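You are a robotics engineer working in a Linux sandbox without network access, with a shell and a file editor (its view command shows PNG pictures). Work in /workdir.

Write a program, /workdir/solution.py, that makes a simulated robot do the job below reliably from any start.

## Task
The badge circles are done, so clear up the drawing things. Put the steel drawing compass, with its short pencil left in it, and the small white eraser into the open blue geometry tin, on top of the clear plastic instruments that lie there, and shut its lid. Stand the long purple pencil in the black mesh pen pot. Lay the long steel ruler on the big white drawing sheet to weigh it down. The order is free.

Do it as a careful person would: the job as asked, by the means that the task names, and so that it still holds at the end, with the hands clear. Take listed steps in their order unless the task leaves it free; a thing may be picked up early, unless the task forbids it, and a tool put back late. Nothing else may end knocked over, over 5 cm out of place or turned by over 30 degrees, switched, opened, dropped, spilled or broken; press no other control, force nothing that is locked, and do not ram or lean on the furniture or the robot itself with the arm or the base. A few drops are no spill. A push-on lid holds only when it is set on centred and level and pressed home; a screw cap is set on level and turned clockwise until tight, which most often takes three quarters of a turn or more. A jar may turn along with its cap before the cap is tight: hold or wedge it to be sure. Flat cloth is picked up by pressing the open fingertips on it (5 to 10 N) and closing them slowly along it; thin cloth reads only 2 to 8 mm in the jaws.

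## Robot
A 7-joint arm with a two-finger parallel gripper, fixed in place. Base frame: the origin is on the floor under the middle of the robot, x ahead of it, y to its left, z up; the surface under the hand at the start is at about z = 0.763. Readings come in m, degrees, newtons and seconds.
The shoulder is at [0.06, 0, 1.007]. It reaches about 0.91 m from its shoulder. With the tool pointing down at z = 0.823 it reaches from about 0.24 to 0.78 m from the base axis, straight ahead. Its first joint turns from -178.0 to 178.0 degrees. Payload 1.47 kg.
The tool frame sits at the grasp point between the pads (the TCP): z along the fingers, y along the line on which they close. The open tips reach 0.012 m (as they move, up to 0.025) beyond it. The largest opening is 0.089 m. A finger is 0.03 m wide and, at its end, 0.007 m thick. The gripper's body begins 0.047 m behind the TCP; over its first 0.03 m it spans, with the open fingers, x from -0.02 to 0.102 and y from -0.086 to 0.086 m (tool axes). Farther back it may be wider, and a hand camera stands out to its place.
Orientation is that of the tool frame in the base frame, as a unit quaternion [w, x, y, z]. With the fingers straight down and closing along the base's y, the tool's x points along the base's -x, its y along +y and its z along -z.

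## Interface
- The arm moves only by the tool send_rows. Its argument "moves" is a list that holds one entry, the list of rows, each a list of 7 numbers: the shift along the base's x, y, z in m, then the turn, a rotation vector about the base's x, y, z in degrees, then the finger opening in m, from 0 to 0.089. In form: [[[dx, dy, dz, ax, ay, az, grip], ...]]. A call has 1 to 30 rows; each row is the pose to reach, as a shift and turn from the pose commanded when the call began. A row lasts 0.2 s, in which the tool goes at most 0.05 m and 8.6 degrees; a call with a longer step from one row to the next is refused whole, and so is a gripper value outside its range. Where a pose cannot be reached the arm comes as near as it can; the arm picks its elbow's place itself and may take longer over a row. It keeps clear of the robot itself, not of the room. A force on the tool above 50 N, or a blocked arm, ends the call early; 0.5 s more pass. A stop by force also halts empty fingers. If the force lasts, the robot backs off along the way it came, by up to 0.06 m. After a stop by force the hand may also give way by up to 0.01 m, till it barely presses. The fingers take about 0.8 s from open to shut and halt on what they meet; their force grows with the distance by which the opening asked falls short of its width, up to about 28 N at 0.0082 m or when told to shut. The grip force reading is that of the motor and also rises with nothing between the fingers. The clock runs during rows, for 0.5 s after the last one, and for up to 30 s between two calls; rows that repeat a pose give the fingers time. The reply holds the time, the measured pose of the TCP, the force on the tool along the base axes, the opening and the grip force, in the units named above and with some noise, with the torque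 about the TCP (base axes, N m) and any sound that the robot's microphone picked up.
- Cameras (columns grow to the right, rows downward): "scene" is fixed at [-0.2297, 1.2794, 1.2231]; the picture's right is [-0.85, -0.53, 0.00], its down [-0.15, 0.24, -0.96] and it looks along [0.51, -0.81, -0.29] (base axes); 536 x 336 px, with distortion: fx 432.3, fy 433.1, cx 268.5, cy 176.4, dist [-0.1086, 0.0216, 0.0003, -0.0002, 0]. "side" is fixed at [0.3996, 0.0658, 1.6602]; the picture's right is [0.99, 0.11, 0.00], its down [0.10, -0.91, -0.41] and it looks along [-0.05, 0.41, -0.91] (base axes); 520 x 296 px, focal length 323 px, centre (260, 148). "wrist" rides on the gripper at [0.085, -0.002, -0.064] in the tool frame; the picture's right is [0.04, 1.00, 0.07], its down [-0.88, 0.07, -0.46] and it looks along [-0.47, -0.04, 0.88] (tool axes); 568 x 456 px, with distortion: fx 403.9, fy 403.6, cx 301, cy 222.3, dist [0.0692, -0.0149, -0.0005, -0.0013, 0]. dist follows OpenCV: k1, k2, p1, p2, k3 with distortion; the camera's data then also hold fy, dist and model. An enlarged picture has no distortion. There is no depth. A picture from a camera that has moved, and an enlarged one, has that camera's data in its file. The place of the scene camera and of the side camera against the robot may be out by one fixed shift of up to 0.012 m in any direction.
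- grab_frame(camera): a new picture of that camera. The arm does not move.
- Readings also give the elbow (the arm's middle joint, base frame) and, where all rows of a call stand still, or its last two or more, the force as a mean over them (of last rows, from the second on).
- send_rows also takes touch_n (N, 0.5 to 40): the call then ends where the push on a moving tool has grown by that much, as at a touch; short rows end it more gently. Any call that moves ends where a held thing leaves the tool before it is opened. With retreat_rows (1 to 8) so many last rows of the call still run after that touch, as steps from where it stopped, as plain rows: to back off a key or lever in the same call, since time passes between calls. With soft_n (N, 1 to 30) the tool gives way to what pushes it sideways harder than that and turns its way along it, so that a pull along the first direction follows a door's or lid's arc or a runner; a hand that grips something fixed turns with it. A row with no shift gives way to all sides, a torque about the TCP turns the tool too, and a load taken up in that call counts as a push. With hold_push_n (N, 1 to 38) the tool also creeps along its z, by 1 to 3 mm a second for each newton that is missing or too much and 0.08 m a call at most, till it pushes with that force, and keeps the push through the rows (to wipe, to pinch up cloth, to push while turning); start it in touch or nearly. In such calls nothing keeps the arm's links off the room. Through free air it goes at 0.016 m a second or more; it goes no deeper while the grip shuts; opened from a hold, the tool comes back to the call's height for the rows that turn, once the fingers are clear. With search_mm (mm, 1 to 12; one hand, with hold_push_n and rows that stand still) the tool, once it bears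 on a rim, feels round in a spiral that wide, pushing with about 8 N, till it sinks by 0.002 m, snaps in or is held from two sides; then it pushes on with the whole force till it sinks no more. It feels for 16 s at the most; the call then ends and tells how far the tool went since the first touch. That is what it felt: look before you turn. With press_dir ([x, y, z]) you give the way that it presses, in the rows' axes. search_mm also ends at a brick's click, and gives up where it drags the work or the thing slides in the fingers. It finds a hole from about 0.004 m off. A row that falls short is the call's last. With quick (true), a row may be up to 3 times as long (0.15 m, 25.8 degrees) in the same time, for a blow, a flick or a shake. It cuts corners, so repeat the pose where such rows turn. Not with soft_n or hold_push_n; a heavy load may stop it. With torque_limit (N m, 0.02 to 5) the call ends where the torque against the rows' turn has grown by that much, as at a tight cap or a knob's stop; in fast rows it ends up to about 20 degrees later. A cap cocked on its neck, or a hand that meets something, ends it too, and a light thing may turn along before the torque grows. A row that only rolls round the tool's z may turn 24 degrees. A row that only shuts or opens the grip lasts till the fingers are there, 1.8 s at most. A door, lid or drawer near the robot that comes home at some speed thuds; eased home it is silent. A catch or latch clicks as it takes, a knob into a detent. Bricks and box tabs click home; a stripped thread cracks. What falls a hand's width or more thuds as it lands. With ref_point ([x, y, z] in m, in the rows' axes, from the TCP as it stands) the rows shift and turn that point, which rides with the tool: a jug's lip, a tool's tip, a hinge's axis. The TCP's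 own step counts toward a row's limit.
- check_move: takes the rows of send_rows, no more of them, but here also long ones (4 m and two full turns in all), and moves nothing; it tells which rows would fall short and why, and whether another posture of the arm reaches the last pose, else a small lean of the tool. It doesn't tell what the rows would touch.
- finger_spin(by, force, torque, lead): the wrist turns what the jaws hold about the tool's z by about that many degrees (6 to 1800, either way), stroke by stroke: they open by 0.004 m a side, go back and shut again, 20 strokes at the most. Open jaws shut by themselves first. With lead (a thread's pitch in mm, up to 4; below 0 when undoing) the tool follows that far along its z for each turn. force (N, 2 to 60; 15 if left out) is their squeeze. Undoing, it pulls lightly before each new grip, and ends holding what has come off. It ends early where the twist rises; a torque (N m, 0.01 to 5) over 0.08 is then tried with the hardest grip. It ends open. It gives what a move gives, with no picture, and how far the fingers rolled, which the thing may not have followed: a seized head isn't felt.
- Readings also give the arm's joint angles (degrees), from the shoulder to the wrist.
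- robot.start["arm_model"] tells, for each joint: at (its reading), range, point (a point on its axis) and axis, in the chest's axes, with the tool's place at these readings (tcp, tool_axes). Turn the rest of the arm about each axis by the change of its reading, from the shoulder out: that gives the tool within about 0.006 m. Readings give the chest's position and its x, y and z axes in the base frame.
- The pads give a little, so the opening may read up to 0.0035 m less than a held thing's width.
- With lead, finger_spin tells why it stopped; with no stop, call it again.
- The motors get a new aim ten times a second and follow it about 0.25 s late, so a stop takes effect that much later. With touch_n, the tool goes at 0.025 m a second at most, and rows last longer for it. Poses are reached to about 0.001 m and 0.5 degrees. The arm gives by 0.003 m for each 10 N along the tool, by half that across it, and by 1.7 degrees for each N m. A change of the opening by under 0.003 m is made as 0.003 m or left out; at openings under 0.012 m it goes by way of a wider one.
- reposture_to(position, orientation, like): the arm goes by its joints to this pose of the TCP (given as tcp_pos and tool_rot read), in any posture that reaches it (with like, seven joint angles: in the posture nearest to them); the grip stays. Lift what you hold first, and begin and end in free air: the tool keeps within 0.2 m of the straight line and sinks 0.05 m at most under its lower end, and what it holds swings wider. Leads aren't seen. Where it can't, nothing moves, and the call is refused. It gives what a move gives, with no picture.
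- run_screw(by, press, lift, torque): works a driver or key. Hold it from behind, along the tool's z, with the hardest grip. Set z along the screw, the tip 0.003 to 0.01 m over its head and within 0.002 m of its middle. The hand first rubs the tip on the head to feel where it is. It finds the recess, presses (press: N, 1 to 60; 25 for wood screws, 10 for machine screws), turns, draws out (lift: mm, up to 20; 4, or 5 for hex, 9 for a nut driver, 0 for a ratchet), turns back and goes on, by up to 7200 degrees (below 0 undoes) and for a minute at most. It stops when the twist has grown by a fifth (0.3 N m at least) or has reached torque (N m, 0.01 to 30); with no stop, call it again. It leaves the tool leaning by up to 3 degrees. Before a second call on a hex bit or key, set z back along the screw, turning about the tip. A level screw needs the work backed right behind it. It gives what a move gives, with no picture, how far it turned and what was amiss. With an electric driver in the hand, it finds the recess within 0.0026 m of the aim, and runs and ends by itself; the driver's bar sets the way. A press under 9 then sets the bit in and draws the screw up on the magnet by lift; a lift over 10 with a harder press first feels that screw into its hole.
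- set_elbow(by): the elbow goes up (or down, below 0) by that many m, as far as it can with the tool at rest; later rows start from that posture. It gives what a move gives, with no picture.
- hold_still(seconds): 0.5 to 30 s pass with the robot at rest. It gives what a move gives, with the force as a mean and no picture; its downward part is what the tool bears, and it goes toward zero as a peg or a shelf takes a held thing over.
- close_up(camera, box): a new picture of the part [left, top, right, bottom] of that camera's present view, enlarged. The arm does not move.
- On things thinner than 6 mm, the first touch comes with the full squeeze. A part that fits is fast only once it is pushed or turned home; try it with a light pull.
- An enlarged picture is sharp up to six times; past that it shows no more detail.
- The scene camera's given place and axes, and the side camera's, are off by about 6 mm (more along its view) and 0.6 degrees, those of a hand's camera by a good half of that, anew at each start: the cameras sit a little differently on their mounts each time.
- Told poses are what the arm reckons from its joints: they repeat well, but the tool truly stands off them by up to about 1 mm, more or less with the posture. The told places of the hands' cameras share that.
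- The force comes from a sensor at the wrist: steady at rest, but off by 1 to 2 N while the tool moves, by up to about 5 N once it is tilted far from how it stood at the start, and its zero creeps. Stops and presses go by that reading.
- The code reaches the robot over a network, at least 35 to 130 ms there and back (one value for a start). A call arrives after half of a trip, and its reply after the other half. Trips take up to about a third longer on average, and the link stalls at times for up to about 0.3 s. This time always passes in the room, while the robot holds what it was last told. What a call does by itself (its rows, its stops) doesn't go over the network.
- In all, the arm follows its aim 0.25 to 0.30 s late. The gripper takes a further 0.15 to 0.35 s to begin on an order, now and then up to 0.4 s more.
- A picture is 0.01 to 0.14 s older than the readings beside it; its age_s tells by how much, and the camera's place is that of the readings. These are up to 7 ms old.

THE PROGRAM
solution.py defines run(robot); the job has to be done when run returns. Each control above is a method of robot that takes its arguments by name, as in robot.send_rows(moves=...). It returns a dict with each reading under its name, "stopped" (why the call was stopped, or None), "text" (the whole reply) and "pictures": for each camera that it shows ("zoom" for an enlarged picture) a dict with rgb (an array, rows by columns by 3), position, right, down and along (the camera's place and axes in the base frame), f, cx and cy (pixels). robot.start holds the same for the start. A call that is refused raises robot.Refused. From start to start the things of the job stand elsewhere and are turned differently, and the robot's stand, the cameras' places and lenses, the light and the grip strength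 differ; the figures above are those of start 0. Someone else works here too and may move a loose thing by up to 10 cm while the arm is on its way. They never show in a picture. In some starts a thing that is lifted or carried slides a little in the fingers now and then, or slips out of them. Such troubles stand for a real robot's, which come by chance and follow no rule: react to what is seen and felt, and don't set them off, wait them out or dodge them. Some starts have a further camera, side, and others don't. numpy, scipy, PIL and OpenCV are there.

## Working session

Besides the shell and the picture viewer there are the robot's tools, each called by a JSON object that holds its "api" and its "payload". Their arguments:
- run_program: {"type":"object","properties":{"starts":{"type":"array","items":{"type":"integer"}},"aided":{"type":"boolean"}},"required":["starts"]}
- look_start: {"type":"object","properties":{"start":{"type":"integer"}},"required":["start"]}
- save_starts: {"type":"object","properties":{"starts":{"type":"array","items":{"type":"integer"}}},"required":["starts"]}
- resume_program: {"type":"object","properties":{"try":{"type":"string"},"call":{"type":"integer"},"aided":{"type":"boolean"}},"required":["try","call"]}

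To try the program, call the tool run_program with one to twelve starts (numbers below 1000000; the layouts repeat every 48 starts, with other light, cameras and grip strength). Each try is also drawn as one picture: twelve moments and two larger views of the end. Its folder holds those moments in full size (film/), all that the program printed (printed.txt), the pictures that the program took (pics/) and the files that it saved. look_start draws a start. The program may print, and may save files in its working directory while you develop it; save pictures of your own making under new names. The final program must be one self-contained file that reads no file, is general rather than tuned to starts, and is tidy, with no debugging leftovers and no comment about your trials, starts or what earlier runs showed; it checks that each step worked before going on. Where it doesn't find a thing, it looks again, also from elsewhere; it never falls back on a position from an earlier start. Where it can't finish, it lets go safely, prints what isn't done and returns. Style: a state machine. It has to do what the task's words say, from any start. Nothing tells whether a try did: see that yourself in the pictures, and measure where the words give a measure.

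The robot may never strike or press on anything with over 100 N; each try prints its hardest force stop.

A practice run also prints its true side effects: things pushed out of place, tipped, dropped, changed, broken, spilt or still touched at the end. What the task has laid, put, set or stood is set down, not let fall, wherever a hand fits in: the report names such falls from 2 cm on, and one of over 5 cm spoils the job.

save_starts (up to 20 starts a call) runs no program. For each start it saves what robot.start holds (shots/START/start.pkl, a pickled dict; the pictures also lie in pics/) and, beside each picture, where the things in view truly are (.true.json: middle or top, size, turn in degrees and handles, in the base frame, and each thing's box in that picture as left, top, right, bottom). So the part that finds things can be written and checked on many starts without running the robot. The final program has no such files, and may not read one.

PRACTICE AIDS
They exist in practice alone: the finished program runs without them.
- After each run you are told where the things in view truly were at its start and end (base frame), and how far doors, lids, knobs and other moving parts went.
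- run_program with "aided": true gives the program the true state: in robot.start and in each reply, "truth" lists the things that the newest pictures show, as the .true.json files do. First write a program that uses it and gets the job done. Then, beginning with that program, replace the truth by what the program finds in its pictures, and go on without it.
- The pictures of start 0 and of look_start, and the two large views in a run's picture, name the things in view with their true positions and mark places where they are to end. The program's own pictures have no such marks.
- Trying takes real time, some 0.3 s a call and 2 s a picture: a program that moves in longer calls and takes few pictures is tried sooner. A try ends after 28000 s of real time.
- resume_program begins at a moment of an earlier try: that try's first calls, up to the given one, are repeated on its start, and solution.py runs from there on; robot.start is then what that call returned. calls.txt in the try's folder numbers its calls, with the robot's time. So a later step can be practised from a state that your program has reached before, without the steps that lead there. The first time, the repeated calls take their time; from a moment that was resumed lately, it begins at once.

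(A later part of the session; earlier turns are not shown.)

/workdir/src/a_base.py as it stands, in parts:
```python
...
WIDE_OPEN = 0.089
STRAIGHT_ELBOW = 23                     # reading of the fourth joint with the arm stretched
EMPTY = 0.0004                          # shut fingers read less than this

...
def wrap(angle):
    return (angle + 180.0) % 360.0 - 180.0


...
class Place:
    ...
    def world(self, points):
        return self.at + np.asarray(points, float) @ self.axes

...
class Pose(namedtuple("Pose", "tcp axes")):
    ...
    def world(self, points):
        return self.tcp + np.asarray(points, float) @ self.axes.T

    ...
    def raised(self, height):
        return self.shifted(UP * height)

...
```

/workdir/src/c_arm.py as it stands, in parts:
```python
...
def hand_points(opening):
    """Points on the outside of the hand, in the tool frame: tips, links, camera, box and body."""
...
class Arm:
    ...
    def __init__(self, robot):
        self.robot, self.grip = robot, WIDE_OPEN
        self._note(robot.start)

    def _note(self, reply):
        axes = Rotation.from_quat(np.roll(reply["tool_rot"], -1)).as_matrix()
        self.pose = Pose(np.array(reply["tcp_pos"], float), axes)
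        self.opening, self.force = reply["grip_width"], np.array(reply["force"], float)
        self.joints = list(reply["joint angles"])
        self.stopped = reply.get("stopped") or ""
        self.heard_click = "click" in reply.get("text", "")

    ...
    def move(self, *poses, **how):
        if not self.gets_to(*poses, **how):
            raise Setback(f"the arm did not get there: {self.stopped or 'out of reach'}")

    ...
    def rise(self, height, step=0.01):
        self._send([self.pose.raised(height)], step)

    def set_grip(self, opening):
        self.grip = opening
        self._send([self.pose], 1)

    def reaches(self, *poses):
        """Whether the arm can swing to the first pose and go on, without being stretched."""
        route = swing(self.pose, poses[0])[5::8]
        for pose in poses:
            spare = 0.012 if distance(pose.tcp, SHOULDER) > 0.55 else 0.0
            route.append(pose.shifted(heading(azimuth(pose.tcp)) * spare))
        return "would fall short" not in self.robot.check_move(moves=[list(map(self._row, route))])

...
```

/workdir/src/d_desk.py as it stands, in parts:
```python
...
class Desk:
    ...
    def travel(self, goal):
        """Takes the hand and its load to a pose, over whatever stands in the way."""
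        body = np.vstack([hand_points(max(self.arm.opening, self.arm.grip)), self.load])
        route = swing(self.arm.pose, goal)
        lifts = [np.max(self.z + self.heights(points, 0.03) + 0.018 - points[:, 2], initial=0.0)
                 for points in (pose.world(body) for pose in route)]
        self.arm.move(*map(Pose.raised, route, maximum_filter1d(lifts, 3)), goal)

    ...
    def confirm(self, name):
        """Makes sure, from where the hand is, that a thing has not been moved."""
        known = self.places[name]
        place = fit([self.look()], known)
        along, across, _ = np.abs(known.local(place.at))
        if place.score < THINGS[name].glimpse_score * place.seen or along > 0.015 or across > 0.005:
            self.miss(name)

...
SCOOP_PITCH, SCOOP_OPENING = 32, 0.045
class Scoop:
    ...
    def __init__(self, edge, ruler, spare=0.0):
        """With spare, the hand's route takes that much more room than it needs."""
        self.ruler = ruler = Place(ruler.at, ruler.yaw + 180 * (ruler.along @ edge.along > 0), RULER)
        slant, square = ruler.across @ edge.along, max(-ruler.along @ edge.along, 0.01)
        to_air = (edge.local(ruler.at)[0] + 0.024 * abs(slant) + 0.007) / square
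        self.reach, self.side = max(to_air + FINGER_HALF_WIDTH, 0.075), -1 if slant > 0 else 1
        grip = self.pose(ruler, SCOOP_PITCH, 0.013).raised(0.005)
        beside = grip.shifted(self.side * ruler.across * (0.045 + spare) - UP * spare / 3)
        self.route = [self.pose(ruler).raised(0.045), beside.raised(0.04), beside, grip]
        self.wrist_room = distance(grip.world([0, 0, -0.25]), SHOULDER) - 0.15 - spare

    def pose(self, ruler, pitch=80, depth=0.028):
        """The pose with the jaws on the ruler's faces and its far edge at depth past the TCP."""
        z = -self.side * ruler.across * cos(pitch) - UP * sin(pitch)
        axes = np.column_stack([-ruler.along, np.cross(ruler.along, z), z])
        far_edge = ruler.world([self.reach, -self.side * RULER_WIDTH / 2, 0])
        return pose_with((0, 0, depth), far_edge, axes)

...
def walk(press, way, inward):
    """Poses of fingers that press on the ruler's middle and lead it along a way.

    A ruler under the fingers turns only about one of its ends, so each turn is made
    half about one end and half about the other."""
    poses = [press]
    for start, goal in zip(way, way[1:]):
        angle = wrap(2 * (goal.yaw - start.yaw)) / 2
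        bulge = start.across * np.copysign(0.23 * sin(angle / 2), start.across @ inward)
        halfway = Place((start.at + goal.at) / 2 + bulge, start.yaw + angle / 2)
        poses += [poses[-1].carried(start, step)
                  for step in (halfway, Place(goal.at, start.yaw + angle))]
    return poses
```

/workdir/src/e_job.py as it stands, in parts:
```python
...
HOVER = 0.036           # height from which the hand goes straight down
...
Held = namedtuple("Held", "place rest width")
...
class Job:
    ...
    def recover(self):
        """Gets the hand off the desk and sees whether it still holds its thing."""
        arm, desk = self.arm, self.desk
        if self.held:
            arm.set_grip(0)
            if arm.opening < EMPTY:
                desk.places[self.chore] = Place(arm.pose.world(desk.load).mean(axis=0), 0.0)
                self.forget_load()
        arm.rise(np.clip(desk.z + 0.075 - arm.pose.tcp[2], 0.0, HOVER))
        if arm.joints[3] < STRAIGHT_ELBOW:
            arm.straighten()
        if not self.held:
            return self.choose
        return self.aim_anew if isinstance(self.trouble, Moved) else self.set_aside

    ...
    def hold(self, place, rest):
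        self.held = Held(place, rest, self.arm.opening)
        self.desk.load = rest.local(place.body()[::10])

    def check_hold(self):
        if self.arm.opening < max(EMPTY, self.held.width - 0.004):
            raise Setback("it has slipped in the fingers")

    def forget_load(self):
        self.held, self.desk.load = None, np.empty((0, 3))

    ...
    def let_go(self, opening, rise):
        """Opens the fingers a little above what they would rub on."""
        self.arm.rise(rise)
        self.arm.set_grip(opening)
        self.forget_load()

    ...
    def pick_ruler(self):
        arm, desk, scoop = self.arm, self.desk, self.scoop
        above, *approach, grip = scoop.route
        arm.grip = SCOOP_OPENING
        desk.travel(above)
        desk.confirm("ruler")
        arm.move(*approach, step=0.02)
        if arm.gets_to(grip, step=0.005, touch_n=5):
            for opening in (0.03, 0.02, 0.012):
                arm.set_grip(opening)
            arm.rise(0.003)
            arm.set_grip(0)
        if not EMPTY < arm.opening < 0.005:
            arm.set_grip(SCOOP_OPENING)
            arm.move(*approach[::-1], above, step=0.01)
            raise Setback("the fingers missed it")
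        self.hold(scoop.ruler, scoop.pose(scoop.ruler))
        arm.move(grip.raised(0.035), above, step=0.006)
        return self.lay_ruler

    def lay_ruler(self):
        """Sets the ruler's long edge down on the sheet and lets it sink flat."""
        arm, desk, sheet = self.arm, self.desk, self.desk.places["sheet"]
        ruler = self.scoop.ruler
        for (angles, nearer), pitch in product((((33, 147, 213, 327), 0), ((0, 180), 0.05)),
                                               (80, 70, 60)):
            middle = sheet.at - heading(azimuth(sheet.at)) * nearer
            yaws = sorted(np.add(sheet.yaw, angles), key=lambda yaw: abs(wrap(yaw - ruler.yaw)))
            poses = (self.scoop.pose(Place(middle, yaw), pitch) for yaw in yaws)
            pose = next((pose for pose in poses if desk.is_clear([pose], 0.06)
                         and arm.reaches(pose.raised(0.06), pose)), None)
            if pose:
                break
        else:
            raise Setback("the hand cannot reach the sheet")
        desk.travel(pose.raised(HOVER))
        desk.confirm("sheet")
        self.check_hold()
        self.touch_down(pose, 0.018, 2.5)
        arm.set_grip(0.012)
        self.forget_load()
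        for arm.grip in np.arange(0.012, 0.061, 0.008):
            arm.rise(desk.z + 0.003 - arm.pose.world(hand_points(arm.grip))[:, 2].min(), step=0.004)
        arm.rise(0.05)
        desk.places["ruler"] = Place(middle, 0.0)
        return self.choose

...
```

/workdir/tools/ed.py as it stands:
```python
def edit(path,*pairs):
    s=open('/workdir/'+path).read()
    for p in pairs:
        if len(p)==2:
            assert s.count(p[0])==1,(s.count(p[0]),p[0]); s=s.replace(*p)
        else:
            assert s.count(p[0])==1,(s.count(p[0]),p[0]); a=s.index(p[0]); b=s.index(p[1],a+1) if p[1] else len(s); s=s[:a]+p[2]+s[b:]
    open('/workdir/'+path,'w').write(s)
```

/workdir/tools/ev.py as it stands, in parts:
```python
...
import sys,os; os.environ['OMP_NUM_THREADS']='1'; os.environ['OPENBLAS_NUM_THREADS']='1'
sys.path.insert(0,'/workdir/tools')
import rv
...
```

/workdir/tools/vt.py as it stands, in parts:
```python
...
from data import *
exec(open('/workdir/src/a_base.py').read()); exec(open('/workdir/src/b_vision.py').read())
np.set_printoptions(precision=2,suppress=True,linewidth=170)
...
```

{"api": "resume_program", "payload": {"try": "018_start18", "call": 192, "aided": true}}

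```text
start 18: the program crashed; ended at 440 s after 66 calls; force stops 0; side effects: ruler is still touched; picture: runs/019_start18/film.png
truly, at the start (base frame, m): drawing compass middle [0.628, 0.428, 0.774], turned -64.0 degrees; geometry tin inside top [0.582, 0.252, 0.77], turned 93.0 degrees; eraser middle [0.809, 0.265, 0.774], turned -22.0 degrees; geometry tin lid middle [0.53, 0.25, 0.838], turned to 96.4 degrees (shut 0.0, open 115.0); long pencil middle [0.464, 0.375, 0.772], turned 41.0 degrees; pen pot top [0.283, 0.523, 0.772], turned 130.0 degrees; steel ruler middle [0.433, 0.173, 0.769], turned 122.0 degrees; drawing sheet middle [0.487, 0.641, 0.768], its own corners [[0.312, 0.692, 0.768], [0.496, 0.459, 0.768], [0.661, 0.589, 0.768], [0.477, 0.822, 0.768]], 100% lying open; protractor middle [0.584, 0.213, 0.771], turned 95.0 degrees; geometry tin middle [0.582, 0.252, 0.779], turned 93.0 degrees; set square middle [0.58, 0.305, 0.771], turned 93.0 degrees
truly, at the end (base frame, m): geometry tin inside top [0.583, 0.252, 0.77], turned 93.0 degrees; eraser middle [0.58, 0.316, 0.777], turned 3.0 degrees; geometry tin lid middle [0.586, 0.253, 0.791], turned to -0.0 degrees (shut 0.0, open 115.0); long pencil middle [0.464, 0.375, 0.772], turned 41.0 degrees; pen pot top [0.283, 0.523, 0.772], turned 130.0 degrees; steel ruler middle [0.441, 0.143, 0.771], turned 61.0 degrees; drawing sheet middle [0.487, 0.641, 0.768], its own corners [[0.312, 0.692, 0.768], [0.496, 0.459, 0.768], [0.661, 0.589, 0.768], [0.477, 0.822, 0.768]], 100% lying open; compass head middle [0.581, 0.197, 0.777], turned to 11.8 degrees (shut 0.0, open 48.0); compass needle leg middle [0.571, 0.235, 0.775], turned to 23.6 degrees (shut 6.0, open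 90.0); protractor middle [0.585, 0.213, 0.771], turned 95.0 degrees; geometry tin middle [0.583, 0.252, 0.779], turned 93.0 degrees; short pencil middle [0.6, 0.251, 0.777], turned 96.0 degrees; set square middle [0.58, 0.305, 0.771], turned 93.0 degrees; right table drawer middle [0.749, 0.042, 0.673], slid to 0.0 (shut 0.0, open 0.3); left table drawer middle [0.352, 0.518, 0.673], slid to 0.0 (shut 0.0, open 0.3); pen pot middle [0.283, 0.523, 0.817], turned 130.0 degrees
truly, parts that move: geometry tin lid turns from 0 (shut) to 115 (open) degrees: 96.4 at the start, -0 to 110.8 on the way, -0 at the end; right table drawer slides from 0 (shut) to 300 (open) mm: 0 at the start, 0 to 0 on the way, 0 at the end; compass head turns from 0 (shut) to 48 (open) degrees: 11.8 at the start, 11.8 to 11.8 on the way, 11.8 at the end; compass clamp nut turns from 0 (shut) to 180 (open) degrees: 0 at the start, 0 to 0 on the way, 0 at the end; compass needle leg turns from 6 (shut) to 90 (open) degrees: 23.6 at the start, 23.6 to 23.6 on the way, 23.6 at the end; left table drawer slides from 0 (shut) to 300 (open) mm: 0 at the start, 0 to 0 on the way, 0 at the end
A in moved 0 depth -0 w 0.0449 f [-0. -0.  0.]  | A pre moved 0 depth -0 w 0.02 f [-0. -0.  0.]  | A shut moved 2 depth 0 w 0.0009 f [ 0. -0.  5.]  | A up moved 1 depth 0 w 0.0004 f [-0. -0. -0.]  | 
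B in moved 0 depth 1 w 0.0449 f [-0. -0.  0.]  | B pre moved 0 depth 1 w 0.022 f [-0. -0.  0.]  | B shut moved 4 depth 3 w 0.0009 f [ 0. -1.  5.]  | B up moved 4 depth 5 w 0.0009 f [-0. -0. -0.]  | 
C in moved 0 depth -0 w 0.0449 f [-0. -0.  0.]  | C pre moved 0 depth -0 w 0.02 f [-1. -0.  0.]  | C shut moved -0 depth -5 w 0.0004 f [ 0. -1.  8.]  | C up moved -1 depth -3 w 0.0004 f [-0. -0. -0.]  | 
A in moved 0 depth -1 w 0.0449 f [-0. -0.  0.]  | A pre moved 0 depth -1 w 0.02 f [-0. -0.  0.]  | A shut moved 4 depth 1 w 0.0009 f [-0. -1.  7.]  | A up moved 2 depth 1 w 0.0004 f [-0. -0. -0.]  | 
D in moved 0 depth 3 w 0.0449 f [-1. -0.  0.]  | D pre moved 0 depth 3 w 0.0249 f [-0. -0.  0.]  | D shut moved 5 depth 5 w 0.0009 f [ 0. -1.  4.]  | D up moved 5 depth 6 w 0.0009 f [-0. -0. -0.]  | 
E in moved 0 depth -0 w 0.0449 f [-0. -0.  0.]  | E pre moved 0 depth 0 w 0.02 f [-1. -0.  0.]  | E shut moved 4 depth 4 w 0.0009 f [ 0. -1.  4.]  | E up moved 3 depth 4 w 0.0009 f [-0. -0. -0.]  | 
Traceback (most recent call last):
  File "solution.py", line 976, in run
    back=arm.pose.carried(now,s.ruler); arm.move(back,back.raised(-0.012-lift1),step=0.003); arm.set_grip(0.045); arm.move(beside,step=0.01); arm.picture()
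                                                                                                                  ~~~~~~~~^^^^^^^^^^^^^^^^^^
  File "solution.py", line 628, in move
    raise Setback(f"the arm did not get there: {self.stopped or 'out of reach'}")
<run_path>.Setback: the arm did not get there: out of reach
```

```bash
cd /workdir && cat > tmp/e.py <<'E'
import sys; sys.path.insert(0,'/workdir/tools')
from ed import edit
edit('src/a_base.py',('EMPTY = 0.0004                          # shut fingers read less than this','EMPTY = 0.00015                         # shut fingers read less than this'))
edit('src/c_arm.py',
('''        self.robot, self.grip = robot, WIDE_OPEN
''','''        self.robot, self.grip = robot, WIDE_OPEN
        self.felt_slip = False
'''),
('''        self.heard_click =''','''        self.felt_slip |= "left the tool" in self.stopped
        self.heard_click ='''))
edit('src/d_desk.py',
('self.pose(ruler, SCOOP_PITCH, 0.013).raised(0.005)','self.pose(ruler, SCOOP_PITCH, 0.021).raised(-0.007)'),
('beside.raised(0.04), beside, grip]','beside.raised(0.05), beside, grip]'),
('''    half about one end and half about the other."""''','''    half about one end and half about the other, and a little too far, as the ruler lags."""'''),
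('angle = wrap(2 * (goal.yaw - start.yaw)) / 2','angle = 1.12 * wrap(2 * (goal.yaw - start.yaw)) / 2'))
edit('src/e_job.py',
('''            if arm.opening < EMPTY:
''','''            # The ruler is too thin for the opening alone to tell that it is gone.
            if arm.opening < EMPTY and (arm.felt_slip or self.chore != "ruler"):
'''),
('''        self.held = Held(place, rest, self.arm.opening)
''','''        self.held, self.arm.felt_slip = Held(place, rest, self.arm.opening), False
'''),
('if self.arm.opening < max(EMPTY, self.held.width - 0.004):','if self.arm.felt_slip or self.arm.opening < self.held.width - 0.004:'),
('''            for opening in (0.03, 0.02, 0.012):
                arm.set_grip(opening)
            arm.rise(0.003)
            arm.set_grip(0)
''','''            arm.set_grip(0.02)
            arm.grip = 0
            arm.rise(0.004)
            arm.set_grip(0)
'''),
('arm.move(grip.raised(0.035), above, step=0.006)','arm.move(grip.raised(0.045), above.raised(0.03), step=0.006)'),
('arm.reaches(pose.raised(0.06), pose)','arm.reaches(pose.raised(0.075), pose)'),
('''        desk.travel(pose.raised(HOVER))
        desk.confirm("sheet")''','''        desk.travel(pose.raised(0.075))
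        desk.confirm("sheet")'''),
('''        arm.set_grip(0.012)
        self.forget_load()
        for arm.grip in np.arange(0.012, 0.061, 0.008):
            arm.rise(desk.z + 0.003 - arm.pose.world(hand_points(arm.grip))[:, 2].min(), step=0.004)
''','''        self.let_go(0.012, 0.001)
        for opening in np.arange(0.012, 0.061, 0.008):
            arm.grip = opening
            arm.rise(desk.z + 0.003 - arm.pose.world(hand_points(opening))[:, 2].min(), step=0.004)
'''))
E
python3 tmp/e.py; ./build.sh dev
```

```text
(no output)
```

{"api": "run_program", "payload": {"starts": [20,25,28,29,30,31,32,33,34,35], "aided": true}}

```text
start 20: the program ran to its end; ended at 431 s after 221 calls; force stops 0; side effects: none; picture: runs/020_start20/film.png
truly, at the start (base frame, m): drawing compass middle [0.58, 0.4, 0.767], turned -62.0 degrees; geometry tin inside top [0.531, 0.182, 0.764], turned 137.0 degrees; eraser middle [0.777, 0.293, 0.768], turned 173.0 degrees; geometry tin lid middle [0.499, 0.148, 0.832], turned to 91.1 degrees (shut 0.0, open 115.0); long pencil middle [0.422, 0.338, 0.765], turned 26.0 degrees; pen pot top [0.226, 0.397, 0.766], turned -42.0 degrees; steel ruler middle [0.415, 0.151, 0.762], turned 143.0 degrees; drawing sheet middle [0.435, 0.609, 0.762], its own corners [[0.259, 0.653, 0.762], [0.453, 0.428, 0.762], [0.612, 0.565, 0.762], [0.418, 0.79, 0.762]], 100% lying open; geometry tin middle [0.531, 0.182, 0.773], turned 137.0 degrees; protractor middle [0.56, 0.155, 0.764], turned 139.0 degrees; set square middle [0.493, 0.219, 0.764], turned 137.0 degrees
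truly, at the end (base frame, m): drawing compass middle [0.518, 0.191, 0.77], turned -116.0 degrees; geometry tin inside top [0.532, 0.182, 0.764], turned 137.0 degrees; eraser middle [0.578, 0.14, 0.771], turned -133.0 degrees; geometry tin lid middle [0.534, 0.185, 0.784], turned to -0.0 degrees (shut 0.0, open 115.0); long pencil middle [0.217, 0.405, 0.833], turned -37.0 degrees; pen pot top [0.226, 0.397, 0.766], turned -42.0 degrees; steel ruler middle [0.438, 0.617, 0.762], turned 160.0 degrees; drawing sheet middle [0.434, 0.604, 0.763], its own corners [[0.259, 0.648, 0.778], [0.452, 0.423, 0.763], [0.61, 0.561, 0.762], [0.415, 0.785, 0.762]], 100% lying open; pen pot middle [0.226, 0.397, 0.811], turned -42.0 degrees; compass head middle [0.499, 0.227, 0.77], turned to 11.8 degrees (shut 0.0, open 48.0); set square middle [0.494, 0.219, 0.764], turned 137.0 degrees; short pencil middle [0.523, 0.174, 0.771], turned -40.0 degrees
truly, parts that move: geometry tin lid turns from 0 (shut) to 115 (open) degrees: 91.1 at the start, -0 to 111 on the way, -0 at the end; compass head turns from 0 (shut) to 48 (open) degrees: 11.8 at the start, 11.8 to 11.8 on the way, 11.8 at the end; compass needle leg turns from 6 (shut) to 90 (open) degrees: 23.6 at the start, 23.6 to 23.6 on the way, 23.6 at the end; compass clamp nut turns from 0 (shut) to 180 (open) degrees: 0 at the start, 0 to 0 on the way, 0 at the end; glue stick knob turns from 0 (shut) to 180 (open) degrees: -0 at the start, -0 to -0 on the way, -0 at the end; stapler arm turns from 0 (shut) to 6 (open) degrees: -0 at the start, -0 to -0 on the way, -0 at the end

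start 25: the program ran to its end; ended at 397 s after 219 calls; force stops 0; side effects: none; picture: runs/020_start25/film.png
truly, at the start (base frame, m): drawing compass middle [0.591, 0.425, 0.762], turned -30.0 degrees; geometry tin inside top [0.519, 0.257, 0.758], turned 119.0 degrees; eraser middle [0.771, 0.265, 0.762], turned 97.0 degrees; geometry tin lid middle [0.473, 0.232, 0.826], turned to 97.4 degrees (shut 0.0, open 115.0); long pencil middle [0.381, 0.342, 0.76], turned 58.0 degrees; pen pot top [0.19, 0.526, 0.76], turned 91.0 degrees; steel ruler middle [0.232, 0.362, 0.757], turned 129.0 degrees; drawing sheet middle [0.445, 0.632, 0.756], its own corners [[0.268, 0.675, 0.756], [0.464, 0.451, 0.756], [0.622, 0.59, 0.756], [0.426, 0.813, 0.756]], 100% lying open; pen pot middle [0.19, 0.526, 0.805], turned 91.0 degrees; set square middle [0.494, 0.303, 0.759], turned 119.0 degrees; geometry tin middle [0.519, 0.257, 0.767], turned 119.0 degrees; left table drawer middle [0.317, 0.503, 0.661], slid to 0.0 (shut 0.0, open 0.3); compass head middle [0.554, 0.409, 0.762], turned to 11.8 degrees (shut 0.0, open 48.0)
truly, at the end (base frame, m): drawing compass middle [0.535, 0.247, 0.765], turned 47.0 degrees; geometry tin inside top [0.52, 0.258, 0.758], turned 119.0 degrees; eraser middle [0.49, 0.314, 0.765], turned -151.0 degrees; geometry tin lid middle [0.523, 0.259, 0.779], turned to -0.0 degrees (shut 0.0, open 115.0); long pencil middle [0.179, 0.532, 0.827], turned -33.0 degrees; pen pot top [0.19, 0.526, 0.76], turned 91.0 degrees; steel ruler middle [0.459, 0.635, 0.757], turned 103.0 degrees; drawing sheet middle [0.443, 0.632, 0.756], its own corners [[0.267, 0.679, 0.756], [0.457, 0.451, 0.756], [0.619, 0.585, 0.756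], [0.428, 0.813, 0.756]], 100% lying open; pen pot middle [0.19, 0.526, 0.805], turned 91.0 degrees; left table drawer middle [0.317, 0.503, 0.661], slid to 0.0 (shut 0.0, open 0.3)
truly, parts that move: geometry tin lid turns from 0 (shut) to 115 (open) degrees: 97.4 at the start, -0 to 110.3 on the way, -0 at the end; left table drawer slides from 0 (shut) to 300 (open) mm: 0 at the start, 0 to 0 on the way, 0 at the end; compass head turns from 0 (shut) to 48 (open) degrees: 11.8 at the start, 11.8 to 11.8 on the way, 11.8 at the end; right table drawer slides from 0 (shut) to 300 (open) mm: 0 at the start, 0 to 0 on the way, 0 at the end; compass needle leg turns from 6 (shut) to 90 (open) degrees: 23.6 at the start, 23.6 to 23.6 on the way, 23.6 at the end; compass clamp nut turns from 0 (shut) to 180 (open) degrees: 0 at the start, 0 to 0 on the way, 0 at the end; glue stick knob turns from 0 (shut) to 180 (open) degrees: -0 at the start, -0 to -0 on the way, -0 at the end

start 28: the program ran to its end; ended at 400 s after 227 calls; force stops 0; side effects: none; picture: runs/020_start28/film.png
truly, at the start (base frame, m): drawing compass middle [0.449, 0.536, 0.765], turned -42.0 degrees; geometry tin inside top [0.391, 0.318, 0.761], turned 128.0 degrees; eraser middle [0.496, 0.377, 0.765], turned 165.0 degrees; geometry tin lid middle [0.349, 0.286, 0.829], turned to 97.6 degrees (shut 0.0, open 115.0); long pencil middle [0.275, 0.437, 0.763], turned 43.0 degrees; pen pot top [0.089, 0.61, 0.763], turned 61.0 degrees; steel ruler middle [0.128, 0.373, 0.76], turned -37.0 degrees; drawing sheet middle [0.267, 0.694, 0.759], its own corners [[0.086, 0.707, 0.759], [0.315, 0.519, 0.759], [0.448, 0.681, 0.759], [0.219, 0.869, 0.759]], 100%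 lying open; geometry tin middle [0.391, 0.318, 0.77], turned 128.0 degrees; set square middle [0.358, 0.36, 0.762], turned 128.0 degrees; protractor middle [0.414, 0.287, 0.762], turned 130.0 degrees; compass head middle [0.41, 0.528, 0.765], turned to 11.8 degrees (shut 0.0, open 48.0); short pencil middle [0.467, 0.536, 0.765], turned 34.0 degrees; compass clamp nut middle [0.485, 0.539, 0.765], turned to 0.0 degrees (shut 0.0, open 180.0); compass needle leg middle [0.438, 0.555, 0.763], turned to 23.6 degrees (shut 6.0, open 90.0)
truly, at the end (base frame, m): drawing compass middle [0.407, 0.312, 0.768], turned 55.0 degrees; geometry tin inside top [0.391, 0.319, 0.761], turned 127.0 degrees; eraser middle [0.354, 0.372, 0.768], turned -143.0 degrees; geometry tin lid middle [0.394, 0.321, 0.782], turned to -0.0 degrees (shut 0.0, open 115.0); long pencil middle [0.079, 0.617, 0.83], turned -27.0 degrees; pen pot top [0.089, 0.61, 0.763], turned 61.0 degrees; steel ruler middle [0.274, 0.702, 0.76], turned -66.0 degrees; drawing sheet middle [0.266, 0.694, 0.759], its own corners [[0.085, 0.709, 0.759], [0.312, 0.518, 0.759], [0.447, 0.678, 0.759], [0.22, 0.87, 0.759]], 100% lying open; pen pot middle [0.089, 0.61, 0.808], turned 61.0 degrees; paper offcut middle [0.015, 0.83, 0.759], its own corners [[-0.024, 0.826, 0.759], [0.049, 0.81, 0.759], [0.054, 0.833, 0.759], [-0.019, 0.85, 0.759]], 100% lying open; set square middle [0.359, 0.361, 0.762], turned 127.0 degrees
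truly, parts that move: geometry tin lid turns from 0 (shut) to 115 (open) degrees: 97.6 at the start, -0 to 110.4 on the way, -0 at the end; compass head turns from 0 (shut) to 48 (open) degrees: 11.8 at the start, 11.8 to 11.8 on the way, 11.8 at the end; compass clamp nut turns from 0 (shut) to 180 (open) degrees: 0 at the start, 0 to 0 on the way, 0 at the end; compass needle leg turns from 6 (shut) to 90 (open) degrees: 23.6 at the start, 23.6 to 23.6 on the way, 23.6 at the end

start 29: the program ran to its end; ended at 386 s after 215 calls; force stops 0; side effects: none; picture: runs/020_start29/film.png
truly, at the start (base frame, m): drawing compass middle [0.528, 0.419, 0.774], turned -54.0 degrees; geometry tin inside top [0.537, 0.142, 0.77], turned 121.0 degrees; eraser middle [0.641, 0.176, 0.774], turned -103.0 degrees; geometry tin lid middle [0.486, 0.111, 0.836], turned to 105.3 degrees (shut 0.0, open 115.0); long pencil middle [0.355, 0.36, 0.772], turned 78.0 degrees; pen pot top [0.113, 0.642, 0.772], turned 56.0 degrees; steel ruler middle [0.151, 0.348, 0.769], turned 134.0 degrees; drawing sheet middle [0.391, 0.611, 0.769], its own corners [[0.215, 0.659, 0.769], [0.404, 0.43, 0.769], [0.566, 0.564, 0.769], [0.377, 0.793, 0.769]], 100% lying open; pen pot middle [0.113, 0.642, 0.817], turned 56.0 degrees; left table drawer middle [0.259, 0.486, 0.674], slid to 0.0 (shut 0.0, open 0.3)
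truly, at the end (base frame, m): drawing compass middle [0.526, 0.155, 0.777], turned -131.0 degrees; geometry tin inside top [0.537, 0.142, 0.77], turned 121.0 degrees; eraser middle [0.571, 0.09, 0.778], turned -149.0 degrees; geometry tin lid middle [0.54, 0.143, 0.791], turned to -0.0 degrees (shut 0.0, open 115.0); long pencil middle [0.103, 0.649, 0.839], turned -29.0 degrees; pen pot top [0.113, 0.642, 0.772], turned 56.0 degrees; steel ruler middle [0.402, 0.614, 0.769], turned 101.0 degrees; drawing sheet middle [0.389, 0.611, 0.769], its own corners [[0.214, 0.662, 0.769], [0.399, 0.43, 0.769], [0.563, 0.56, 0.769], [0.379, 0.793, 0.769]], 100% lying open; pen pot middle [0.113, 0.642, 0.817], turned 56.0 degrees; paper offcut middle [0.169, 0.792, 0.769], its own corners [[0.13, 0.796, 0.769], [0.198, 0.766, 0.769], [0.208, 0.788, 0.769], [0.14, 0.818, 0.769]], 100% lying open; left table drawer middle [0.259, 0.486, 0.674], slid to 0.0 (shut 0.0, open 0.3); paper offcut middle [0.25, 0.843, 0.769], its own corners [[0.24, 0.874, 0.769], [0.231, 0.817, 0.769], [0.261, 0.812, 0.769], [0.27, 0.87, 0.769]], 100% lying open
truly, parts that move: geometry tin lid turns from 0 (shut) to 115 (open) degrees: 105.3 at the start, -0 to 110.7 on the way, -0 at the end; left table drawer slides from 0 (shut) to 300 (open) mm: 0 at the start, 0 to 0 on the way, 0 at the end; compass head turns from 0 (shut) to 48 (open) degrees: 11.8 at the start, 11.8 to 11.8 on the way, 11.8 at the end; compass needle leg turns from 6 (shut) to 90 (open) degrees: 23.6 at the start, 23.6 to 23.6 on the way, 23.6 at the end; compass clamp nut turns from 0 (shut) to 180 (open) degrees: 0 at the start, 0 to 0 on the way, 0 at the end

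start 30: the program ran to its end; ended at 421 s after 212 calls; force stops 0; side effects: none; picture: runs/020_start30/film.png
truly, at the start (base frame, m): drawing compass middle [0.515, 0.512, 0.762], turned -38.0 degrees; geometry tin inside top [0.466, 0.281, 0.759], turned 147.0 degrees; eraser middle [0.608, 0.39, 0.763], turned -176.0 degrees; geometry tin lid middle [0.44, 0.241, 0.827], turned to 91.6 degrees (shut 0.0, open 115.0); long pencil middle [0.314, 0.458, 0.761], turned 177.0 degrees; pen pot top [0.025, 0.541, 0.761], turned -41.0 degrees; steel ruler middle [0.366, 0.241, 0.757], turned -29.0 degrees; drawing sheet middle [0.338, 0.693, 0.757], its own corners [[0.158, 0.719, 0.757], [0.373, 0.514, 0.757], [0.518, 0.667, 0.757], [0.302, 0.871, 0.757]], 100% lying open; geometry tin middle [0.466, 0.281, 0.768], turned 147.0 degrees; protractor middle [0.499, 0.26, 0.76], turned 149.0 degrees; set square middle [0.422, 0.31, 0.76], turned 147.0 degrees
truly, at the end (base frame, m): drawing compass middle [0.452, 0.291, 0.766], turned -105.0 degrees; geometry tin inside top [0.467, 0.282, 0.759], turned 147.0 degrees; eraser middle [0.522, 0.251, 0.766], turned -123.0 degrees; geometry tin lid middle [0.469, 0.284, 0.78], turned to -0.0 degrees (shut 0.0, open 115.0); long pencil middle [0.01, 0.544, 0.831], turned 164.0 degrees; pen pot top [0.025, 0.541, 0.761], turned -41.0 degrees; steel ruler middle [0.343, 0.706, 0.758], turned -15.0 degrees; drawing sheet middle [0.338, 0.691, 0.757], its own corners [[0.158, 0.716, 0.757], [0.374, 0.513, 0.757], [0.518, 0.666, 0.757], [0.301, 0.869, 0.757]], 100% lying open; pen pot middle [0.025, 0.541, 0.806], turned -41.0 degrees
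truly, parts that move: geometry tin lid turns from 0 (shut) to 115 (open) degrees: 91.6 at the start, -0 to 109.3 on the way, -0 at the end; compass head turns from 0 (shut) to 48 (open) degrees: 11.8 at the start, 11.8 to 11.8 on the way, 11.8 at the end; compass needle leg turns from 6 (shut) to 90 (open) degrees: 23.6 at the start, 23.6 to 23.6 on the way, 23.6 at the end; compass clamp nut turns from 0 (shut) to 180 (open) degrees: 0 at the start, 0 to 0 on the way, 0 at the end; glue stick knob turns from 0 (shut) to 180 (open) degrees: -0 at the start, -0 to -0 on the way, -0 at the end

start 31: the program ran to its end; ended at 24 s after 21 calls; force stops 0; side effects: none; picture: runs/020_start31/film.png
truly, at the start (base frame, m): drawing compass middle [0.524, 0.53, 0.76], turned -37.0 degrees; geometry tin inside top [0.483, 0.206, 0.757], turned 107.0 degrees; eraser middle [0.693, 0.386, 0.761], turned -94.0 degrees; geometry tin lid middle [0.438, 0.192, 0.825], turned to 91.3 degrees (shut 0.0, open 115.0); long pencil middle [0.386, 0.459, 0.759], turned 105.0 degrees; pen pot top [0.082, 0.52, 0.759], turned 127.0 degrees; steel ruler middle [0.26, 0.343, 0.755], turned -45.0 degrees; drawing sheet middle [0.353, 0.715, 0.755], its own corners [[0.173, 0.74, 0.755], [0.39, 0.537, 0.755], [0.533, 0.691, 0.755], [0.316, 0.893, 0.755]], 100% lying open; protractor middle [0.495, 0.169, 0.758], turned 109.0 degrees; geometry tin middle [0.483, 0.206, 0.766], turned 107.0 degrees; set square middle [0.468, 0.257, 0.758], turned 107.0 degrees
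truly, at the end (base frame, m): drawing compass middle [0.524, 0.53, 0.76], turned -37.0 degrees; geometry tin inside top [0.483, 0.206, 0.757], turned 107.0 degrees; eraser middle [0.693, 0.386, 0.761], turned -94.0 degrees; geometry tin lid middle [0.438, 0.192, 0.825], turned to 91.3 degrees (shut 0.0, open 115.0); long pencil middle [0.386, 0.459, 0.759], turned 105.0 degrees; pen pot top [0.082, 0.52, 0.759], turned 127.0 degrees; steel ruler middle [0.26, 0.343, 0.755], turned -45.0 degrees; drawing sheet middle [0.353, 0.715, 0.755], its own corners [[0.173, 0.74, 0.755], [0.39, 0.537, 0.755], [0.533, 0.691, 0.755], [0.316, 0.893, 0.755]], 100% lying open; geometry tin middle [0.483, 0.206, 0.766], turned 107.0 degrees; protractor middle [0.495, 0.169, 0.758], turned 109.0 degrees; set square middle [0.468, 0.257, 0.758], turned 107.0 degrees
truly, parts that move: geometry tin lid turns from 0 (shut) to 115 (open) degrees: 91.3 at the start, 91.3 to 91.3 on the way, 91.3 at the end
[1 survey] survey: the arm did not get there: out of reach
[3 survey] survey: the arm did not get there: out of reach
[5 survey] survey: the arm did not get there: out of reach
[7 survey] survey: the arm did not get there: out of reach
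[9 survey] survey: the arm did not get there: out of reach
[11 survey] survey: the arm did not get there: out of reach
[13 survey] survey: the arm did not get there: out of reach
[15 survey] survey: the arm did not get there: out of reach
[17 survey] survey: the arm did not get there: out of reach
[19 survey] survey: the arm did not get there: out of reach
[21 withdraw] Not done: the compass is not in the tin.
[21 withdraw] Not done: the eraser is not in the tin.
[21 withdraw] Not done: the tin's lid is not shut.
[21 withdraw] Not done: the ruler is not on the drawing sheet.
[21 withdraw] Not done: the long pencil is not in the pen pot.

start 32: the program ran to its end; ended at 478 s after 277 calls; force stops 0; side effects: none; picture: runs/020_start32/film.png
truly, at the start (base frame, m): drawing compass middle [0.579, 0.464, 0.76], turned -55.0 degrees; geometry tin inside top [0.544, 0.26, 0.757], turned 127.0 degrees; eraser middle [0.727, 0.248, 0.761], turned -81.0 degrees; geometry tin lid middle [0.496, 0.224, 0.823], turned to 106.7 degrees (shut 0.0, open 115.0); long pencil middle [0.303, 0.444, 0.759], turned 63.0 degrees; pen pot top [0.208, 0.571, 0.759], turned 56.0 degrees; steel ruler middle [0.414, 0.324, 0.755], turned 63.0 degrees; drawing sheet middle [0.419, 0.658, 0.755], its own corners [[0.24, 0.685, 0.755], [0.454, 0.479, 0.755], [0.599, 0.631, 0.755], [0.385, 0.836, 0.755]], 100% lying open; geometry tin middle [0.544, 0.26, 0.766], turned 127.0 degrees; protractor middle [0.568, 0.229, 0.758], turned 129.0 degrees; set square middle [0.512, 0.303, 0.758], turned 127.0 degrees
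truly, at the end (base frame, m): drawing compass middle [0.534, 0.275, 0.764], turned -125.0 degrees; geometry tin inside top [0.545, 0.261, 0.757], turned 127.0 degrees; eraser middle [0.586, 0.213, 0.764], turned -143.0 degrees; geometry tin lid middle [0.548, 0.263, 0.778], turned to -0.0 degrees (shut 0.0, open 115.0); long pencil middle [0.198, 0.577, 0.826], turned -34.0 degrees; pen pot top [0.208, 0.571, 0.759], turned 56.0 degrees; steel ruler middle [0.434, 0.663, 0.756], turned 108.0 degrees; drawing sheet middle [0.416, 0.657, 0.755], its own corners [[0.237, 0.688, 0.755], [0.447, 0.478, 0.755], [0.595, 0.627, 0.755], [0.385, 0.837, 0.755]], 100% lying open; pen pot middle [0.208, 0.571, 0.804], turned 56.0 degrees; paper offcut middle [0.179, 0.812, 0.755], its own corners [[0.139, 0.812, 0.755], [0.211, 0.789, 0.755], [0.218, 0.812, 0.755], [0.146, 0.835, 0.755]], 100% lying open
truly, parts that move: geometry tin lid turns from 0 (shut) to 115 (open) degrees: 106.7 at the start, -0 to 106.8 on the way, -0 at the end; compass head turns from 0 (shut) to 48 (open) degrees: 11.8 at the start, 11.8 to 11.8 on the way, 11.8 at the end; compass needle leg turns from 6 (shut) to 90 (open) degrees: 23.6 at the start, 23.6 to 23.6 on the way, 23.6 at the end; compass clamp nut turns from 0 (shut) to 180 (open) degrees: 0 at the start, 0 to 0 on the way, 0 at the end
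[242 size_up_ruler] ruler: the ruler is not to be seen

start 33: the program ran to its end; ended at 418 s after 229 calls; force stops 0; side effects: none; picture: runs/020_start33/film.png
truly, at the start (base frame, m): drawing compass middle [0.495, 0.477, 0.757], turned -47.0 degrees; geometry tin inside top [0.479, 0.155, 0.754], turned 170.0 degrees; eraser middle [0.7, 0.332, 0.758], turned 11.0 degrees; geometry tin lid middle [0.471, 0.108, 0.822], turned to 92.0 degrees (shut 0.0, open 115.0); long pencil middle [0.331, 0.369, 0.756], turned -73.0 degrees; pen pot top [0.146, 0.579, 0.756], turned 52.0 degrees; steel ruler middle [0.198, 0.303, 0.752], turned -45.0 degrees; drawing sheet middle [0.315, 0.655, 0.752], its own corners [[0.135, 0.677, 0.752], [0.354, 0.477, 0.752], [0.496, 0.633, 0.752], [0.276, 0.832, 0.752]], 100% lying open; compass head middle [0.455, 0.473, 0.758], turned to 11.8 degrees (shut 0.0, open 48.0); compass needle leg middle [0.486, 0.497, 0.756], turned to 23.6 degrees (shut 6.0, open 90.0); short pencil middle [0.513, 0.476, 0.758], turned 29.0 degrees; compass clamp nut middle [0.531, 0.477, 0.758], turned to 0.0 degrees (shut 0.0, open 180.0); set square middle [0.427, 0.165, 0.755], turned 170.0 degrees; pen pot middle [0.146, 0.579, 0.801], turned 52.0 degrees; geometry tin middle [0.479, 0.155, 0.763], turned 170.0 degrees; protractor middle [0.518, 0.148, 0.755], turned 172.0 degrees
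truly, at the end (base frame, m): drawing compass middle [0.465, 0.156, 0.761], turned -82.0 degrees; geometry tin inside top [0.48, 0.155, 0.754], turned 169.0 degrees; eraser middle [0.543, 0.147, 0.761], turned 80.0 degrees; geometry tin lid middle [0.481, 0.158, 0.775], turned to -0.0 degrees (shut 0.0, open 115.0); long pencil middle [0.125, 0.592, 0.833], turned 151.0 degrees; pen pot top [0.146, 0.579, 0.756], turned 52.0 degrees; steel ruler middle [0.33, 0.66, 0.753], turned -69.0 degrees; drawing sheet middle [0.309, 0.653, 0.752], its own corners [[0.128, 0.672, 0.752], [0.352, 0.476, 0.752], [0.49, 0.634, 0.752], [0.267, 0.83, 0.754]], 100% lying open; pen pot middle [0.146, 0.579, 0.801], turned 52.0 degrees; left table drawer middle [0.202, 0.512, 0.657], slid to 0.0 (shut 0.0, open 0.3); paper offcut middle [0.07, 0.803, 0.752], its own corners [[0.031, 0.801, 0.752], [0.103, 0.781, 0.752], [0.11, 0.804, 0.752], [0.037, 0.824, 0.752]], 100% lying open
truly, parts that move: geometry tin lid turns from 0 (shut) to 115 (open) degrees: 92 at the start, -0 to 109.9 on the way, -0 at the end; compass head turns from 0 (shut) to 48 (open) degrees: 11.8 at the start, 11.8 to 11.8 on the way, 11.8 at the end; compass needle leg turns from 6 (shut) to 90 (open) degrees: 23.6 at the start, 23.6 to 23.6 on the way, 23.6 at the end; compass clamp nut turns from 0 (shut) to 180 (open) degrees: 0 at the start, 0 to 0 on the way, 0 at the end; glue stick knob turns from 0 (shut) to 180 (open) degrees: -0 at the start, -0 to -0 on the way, -0 at the end; left table drawer slides from 0 (shut) to 300 (open) mm: 0 at the start, 0 to 0 on the way, 0 at the end

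start 34: the program ran to its end; ended at 386 s after 214 calls; force stops 0; side effects: none; picture: runs/020_start34/film.png
truly, at the start (base frame, m): drawing compass middle [0.611, 0.429, 0.769], turned -52.0 degrees; geometry tin inside top [0.507, 0.151, 0.765], turned 131.0 degrees; eraser middle [0.778, 0.255, 0.769], turned 144.0 degrees; geometry tin lid middle [0.456, 0.108, 0.829], turned to 114.4 degrees (shut 0.0, open 115.0); long pencil middle [0.448, 0.326, 0.767], turned -165.0 degrees; pen pot top [0.19, 0.459, 0.767], turned 92.0 degrees; steel ruler middle [0.314, 0.274, 0.764], turned -48.0 degrees; drawing sheet middle [0.482, 0.618, 0.764], its own corners [[0.307, 0.67, 0.764], [0.491, 0.436, 0.764], [0.656, 0.566, 0.764], [0.473, 0.8, 0.764]], 100% lying open; pen pot middle [0.19, 0.459, 0.812], turned 92.0 degrees; left table drawer middle [0.347, 0.496, 0.669], slid to 0.0 (shut 0.0, open 0.3)
truly, at the end (base frame, m): drawing compass middle [0.497, 0.165, 0.772], turned -122.0 degrees; geometry tin inside top [0.51, 0.153, 0.765], turned 129.0 degrees; eraser middle [0.551, 0.107, 0.773], turned 39.0 degrees; geometry tin lid middle [0.512, 0.155, 0.786], turned to -0.0 degrees (shut 0.0, open 115.0); long pencil middle [0.177, 0.466, 0.837], turned 146.0 degrees; pen pot top [0.19, 0.459, 0.767], turned 92.0 degrees; steel ruler middle [0.494, 0.619, 0.764], turned -80.0 degrees; drawing sheet middle [0.479, 0.618, 0.764], its own corners [[0.306, 0.673, 0.764], [0.485, 0.436, 0.764], [0.653, 0.563, 0.764], [0.473, 0.8, 0.764]], 100% lying open; pen pot middle [0.19, 0.459, 0.812], turned 92.0 degrees
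truly, parts that move: geometry tin lid turns from 0 (shut) to 115 (open) degrees: 114.4 at the start, -0 to 114.5 on the way, -0 at the end; left table drawer slides from 0 (shut) to 300 (open) mm: 0 at the start, 0 to 0 on the way, 0 at the end; compass clamp nut turns from 0 (shut) to 180 (open) degrees: 0 at the start, 0 to 0 on the way, 0 at the end; compass head turns from 0 (shut) to 48 (open) degrees: 11.8 at the start, 11.8 to 11.8 on the way, 11.8 at the end; compass needle leg turns from 6 (shut) to 90 (open) degrees: 23.6 at the start, 23.6 to 23.6 on the way, 23.6 at the end; glue stick knob turns from 0 (shut) to 180 (open) degrees: -0 at the start, -0 to -0 on the way, -0 at the end

start 35: the program ran to its end; ended at 403 s after 223 calls; force stops 0; side effects: none; picture: runs/020_start35/film.png
truly, at the start (base frame, m): drawing compass middle [0.524, 0.461, 0.771], turned -48.0 degrees; geometry tin inside top [0.518, 0.247, 0.767], turned 158.0 degrees; eraser middle [0.623, 0.366, 0.771], turned 37.0 degrees; geometry tin lid middle [0.497, 0.194, 0.834], turned to 103.0 degrees (shut 0.0, open 115.0); long pencil middle [0.336, 0.36, 0.769], turned 59.0 degrees; pen pot top [0.272, 0.497, 0.769], turned -85.0 degrees; steel ruler middle [0.266, 0.268, 0.766], turned -39.0 degrees; drawing sheet middle [0.352, 0.645, 0.766], its own corners [[0.17, 0.66, 0.766], [0.398, 0.469, 0.766], [0.533, 0.63, 0.766], [0.306, 0.821, 0.766]], 100% lying open; set square middle [0.469, 0.267, 0.768], turned 158.0 degrees; geometry tin middle [0.518, 0.247, 0.776], turned 158.0 degrees; protractor middle [0.554, 0.233, 0.768], turned 160.0 degrees; pen pot middle [0.272, 0.497, 0.814], turned -85.0 degrees; compass head middle [0.484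, 0.457, 0.771], turned to 11.8 degrees (shut 0.0, open 48.0); short pencil middle [0.542, 0.459, 0.771], turned 27.0 degrees; compass needle leg middle [0.516, 0.481, 0.769], turned to 23.6 degrees (shut 6.0, open 90.0); compass clamp nut middle [0.561, 0.459, 0.771], turned to 0.0 degrees (shut 0.0, open 180.0)
truly, at the end (base frame, m): drawing compass middle [0.505, 0.253, 0.774], turned -94.0 degrees; geometry tin inside top [0.521, 0.248, 0.767], turned 158.0 degrees; eraser middle [0.579, 0.227, 0.775], turned 68.0 degrees; geometry tin lid middle [0.522, 0.251, 0.788], turned to -0.0 degrees (shut 0.0, open 115.0); long pencil middle [0.264, 0.506, 0.837], turned -44.0 degrees; pen pot top [0.273, 0.497, 0.769], turned -85.0 degrees; steel ruler middle [0.352, 0.657, 0.766], turned -3.0 degrees; drawing sheet middle [0.351, 0.639, 0.766], its own corners [[0.169, 0.651, 0.766], [0.4, 0.464, 0.766], [0.532, 0.627, 0.766], [0.302, 0.814, 0.766]], 100% lying open; pen pot middle [0.273, 0.497, 0.814], turned -85.0 degrees; compass head middle [0.474, 0.278, 0.774], turned to 11.8 degrees (shut 0.0, open 48.0); set square middle [0.472, 0.268, 0.768], turned 158.0 degrees; compass needle leg middle [0.513, 0.272, 0.772], turned to 23.6 degrees (shut 6.0, open 90.0); short pencil middle [0.516, 0.239, 0.774], turned -18.0 degrees; geometry tin middle [0.521, 0.248, 0.776], turned 158.0 degrees
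truly, parts that move: geometry tin lid turns from 0 (shut) to 115 (open) degrees: 103 at the start, -0 to 110.8 on the way, -0 at the end; compass head turns from 0 (shut) to 48 (open) degrees: 11.8 at the start, 11.8 to 11.8 on the way, 11.8 at the end; compass needle leg turns from 6 (shut) to 90 (open) degrees: 23.6 at the start, 23.6 to 23.6 on the way, 23.6 at the end; compass clamp nut turns from 0 (shut) to 180 (open) degrees: 0 at the start, 0 to 0 on the way, 0 at the end; glue stick knob turns from 0 (shut) to 180 (open) degrees: -0 at the start, -0 to -0 on the way, -0 at the end
```

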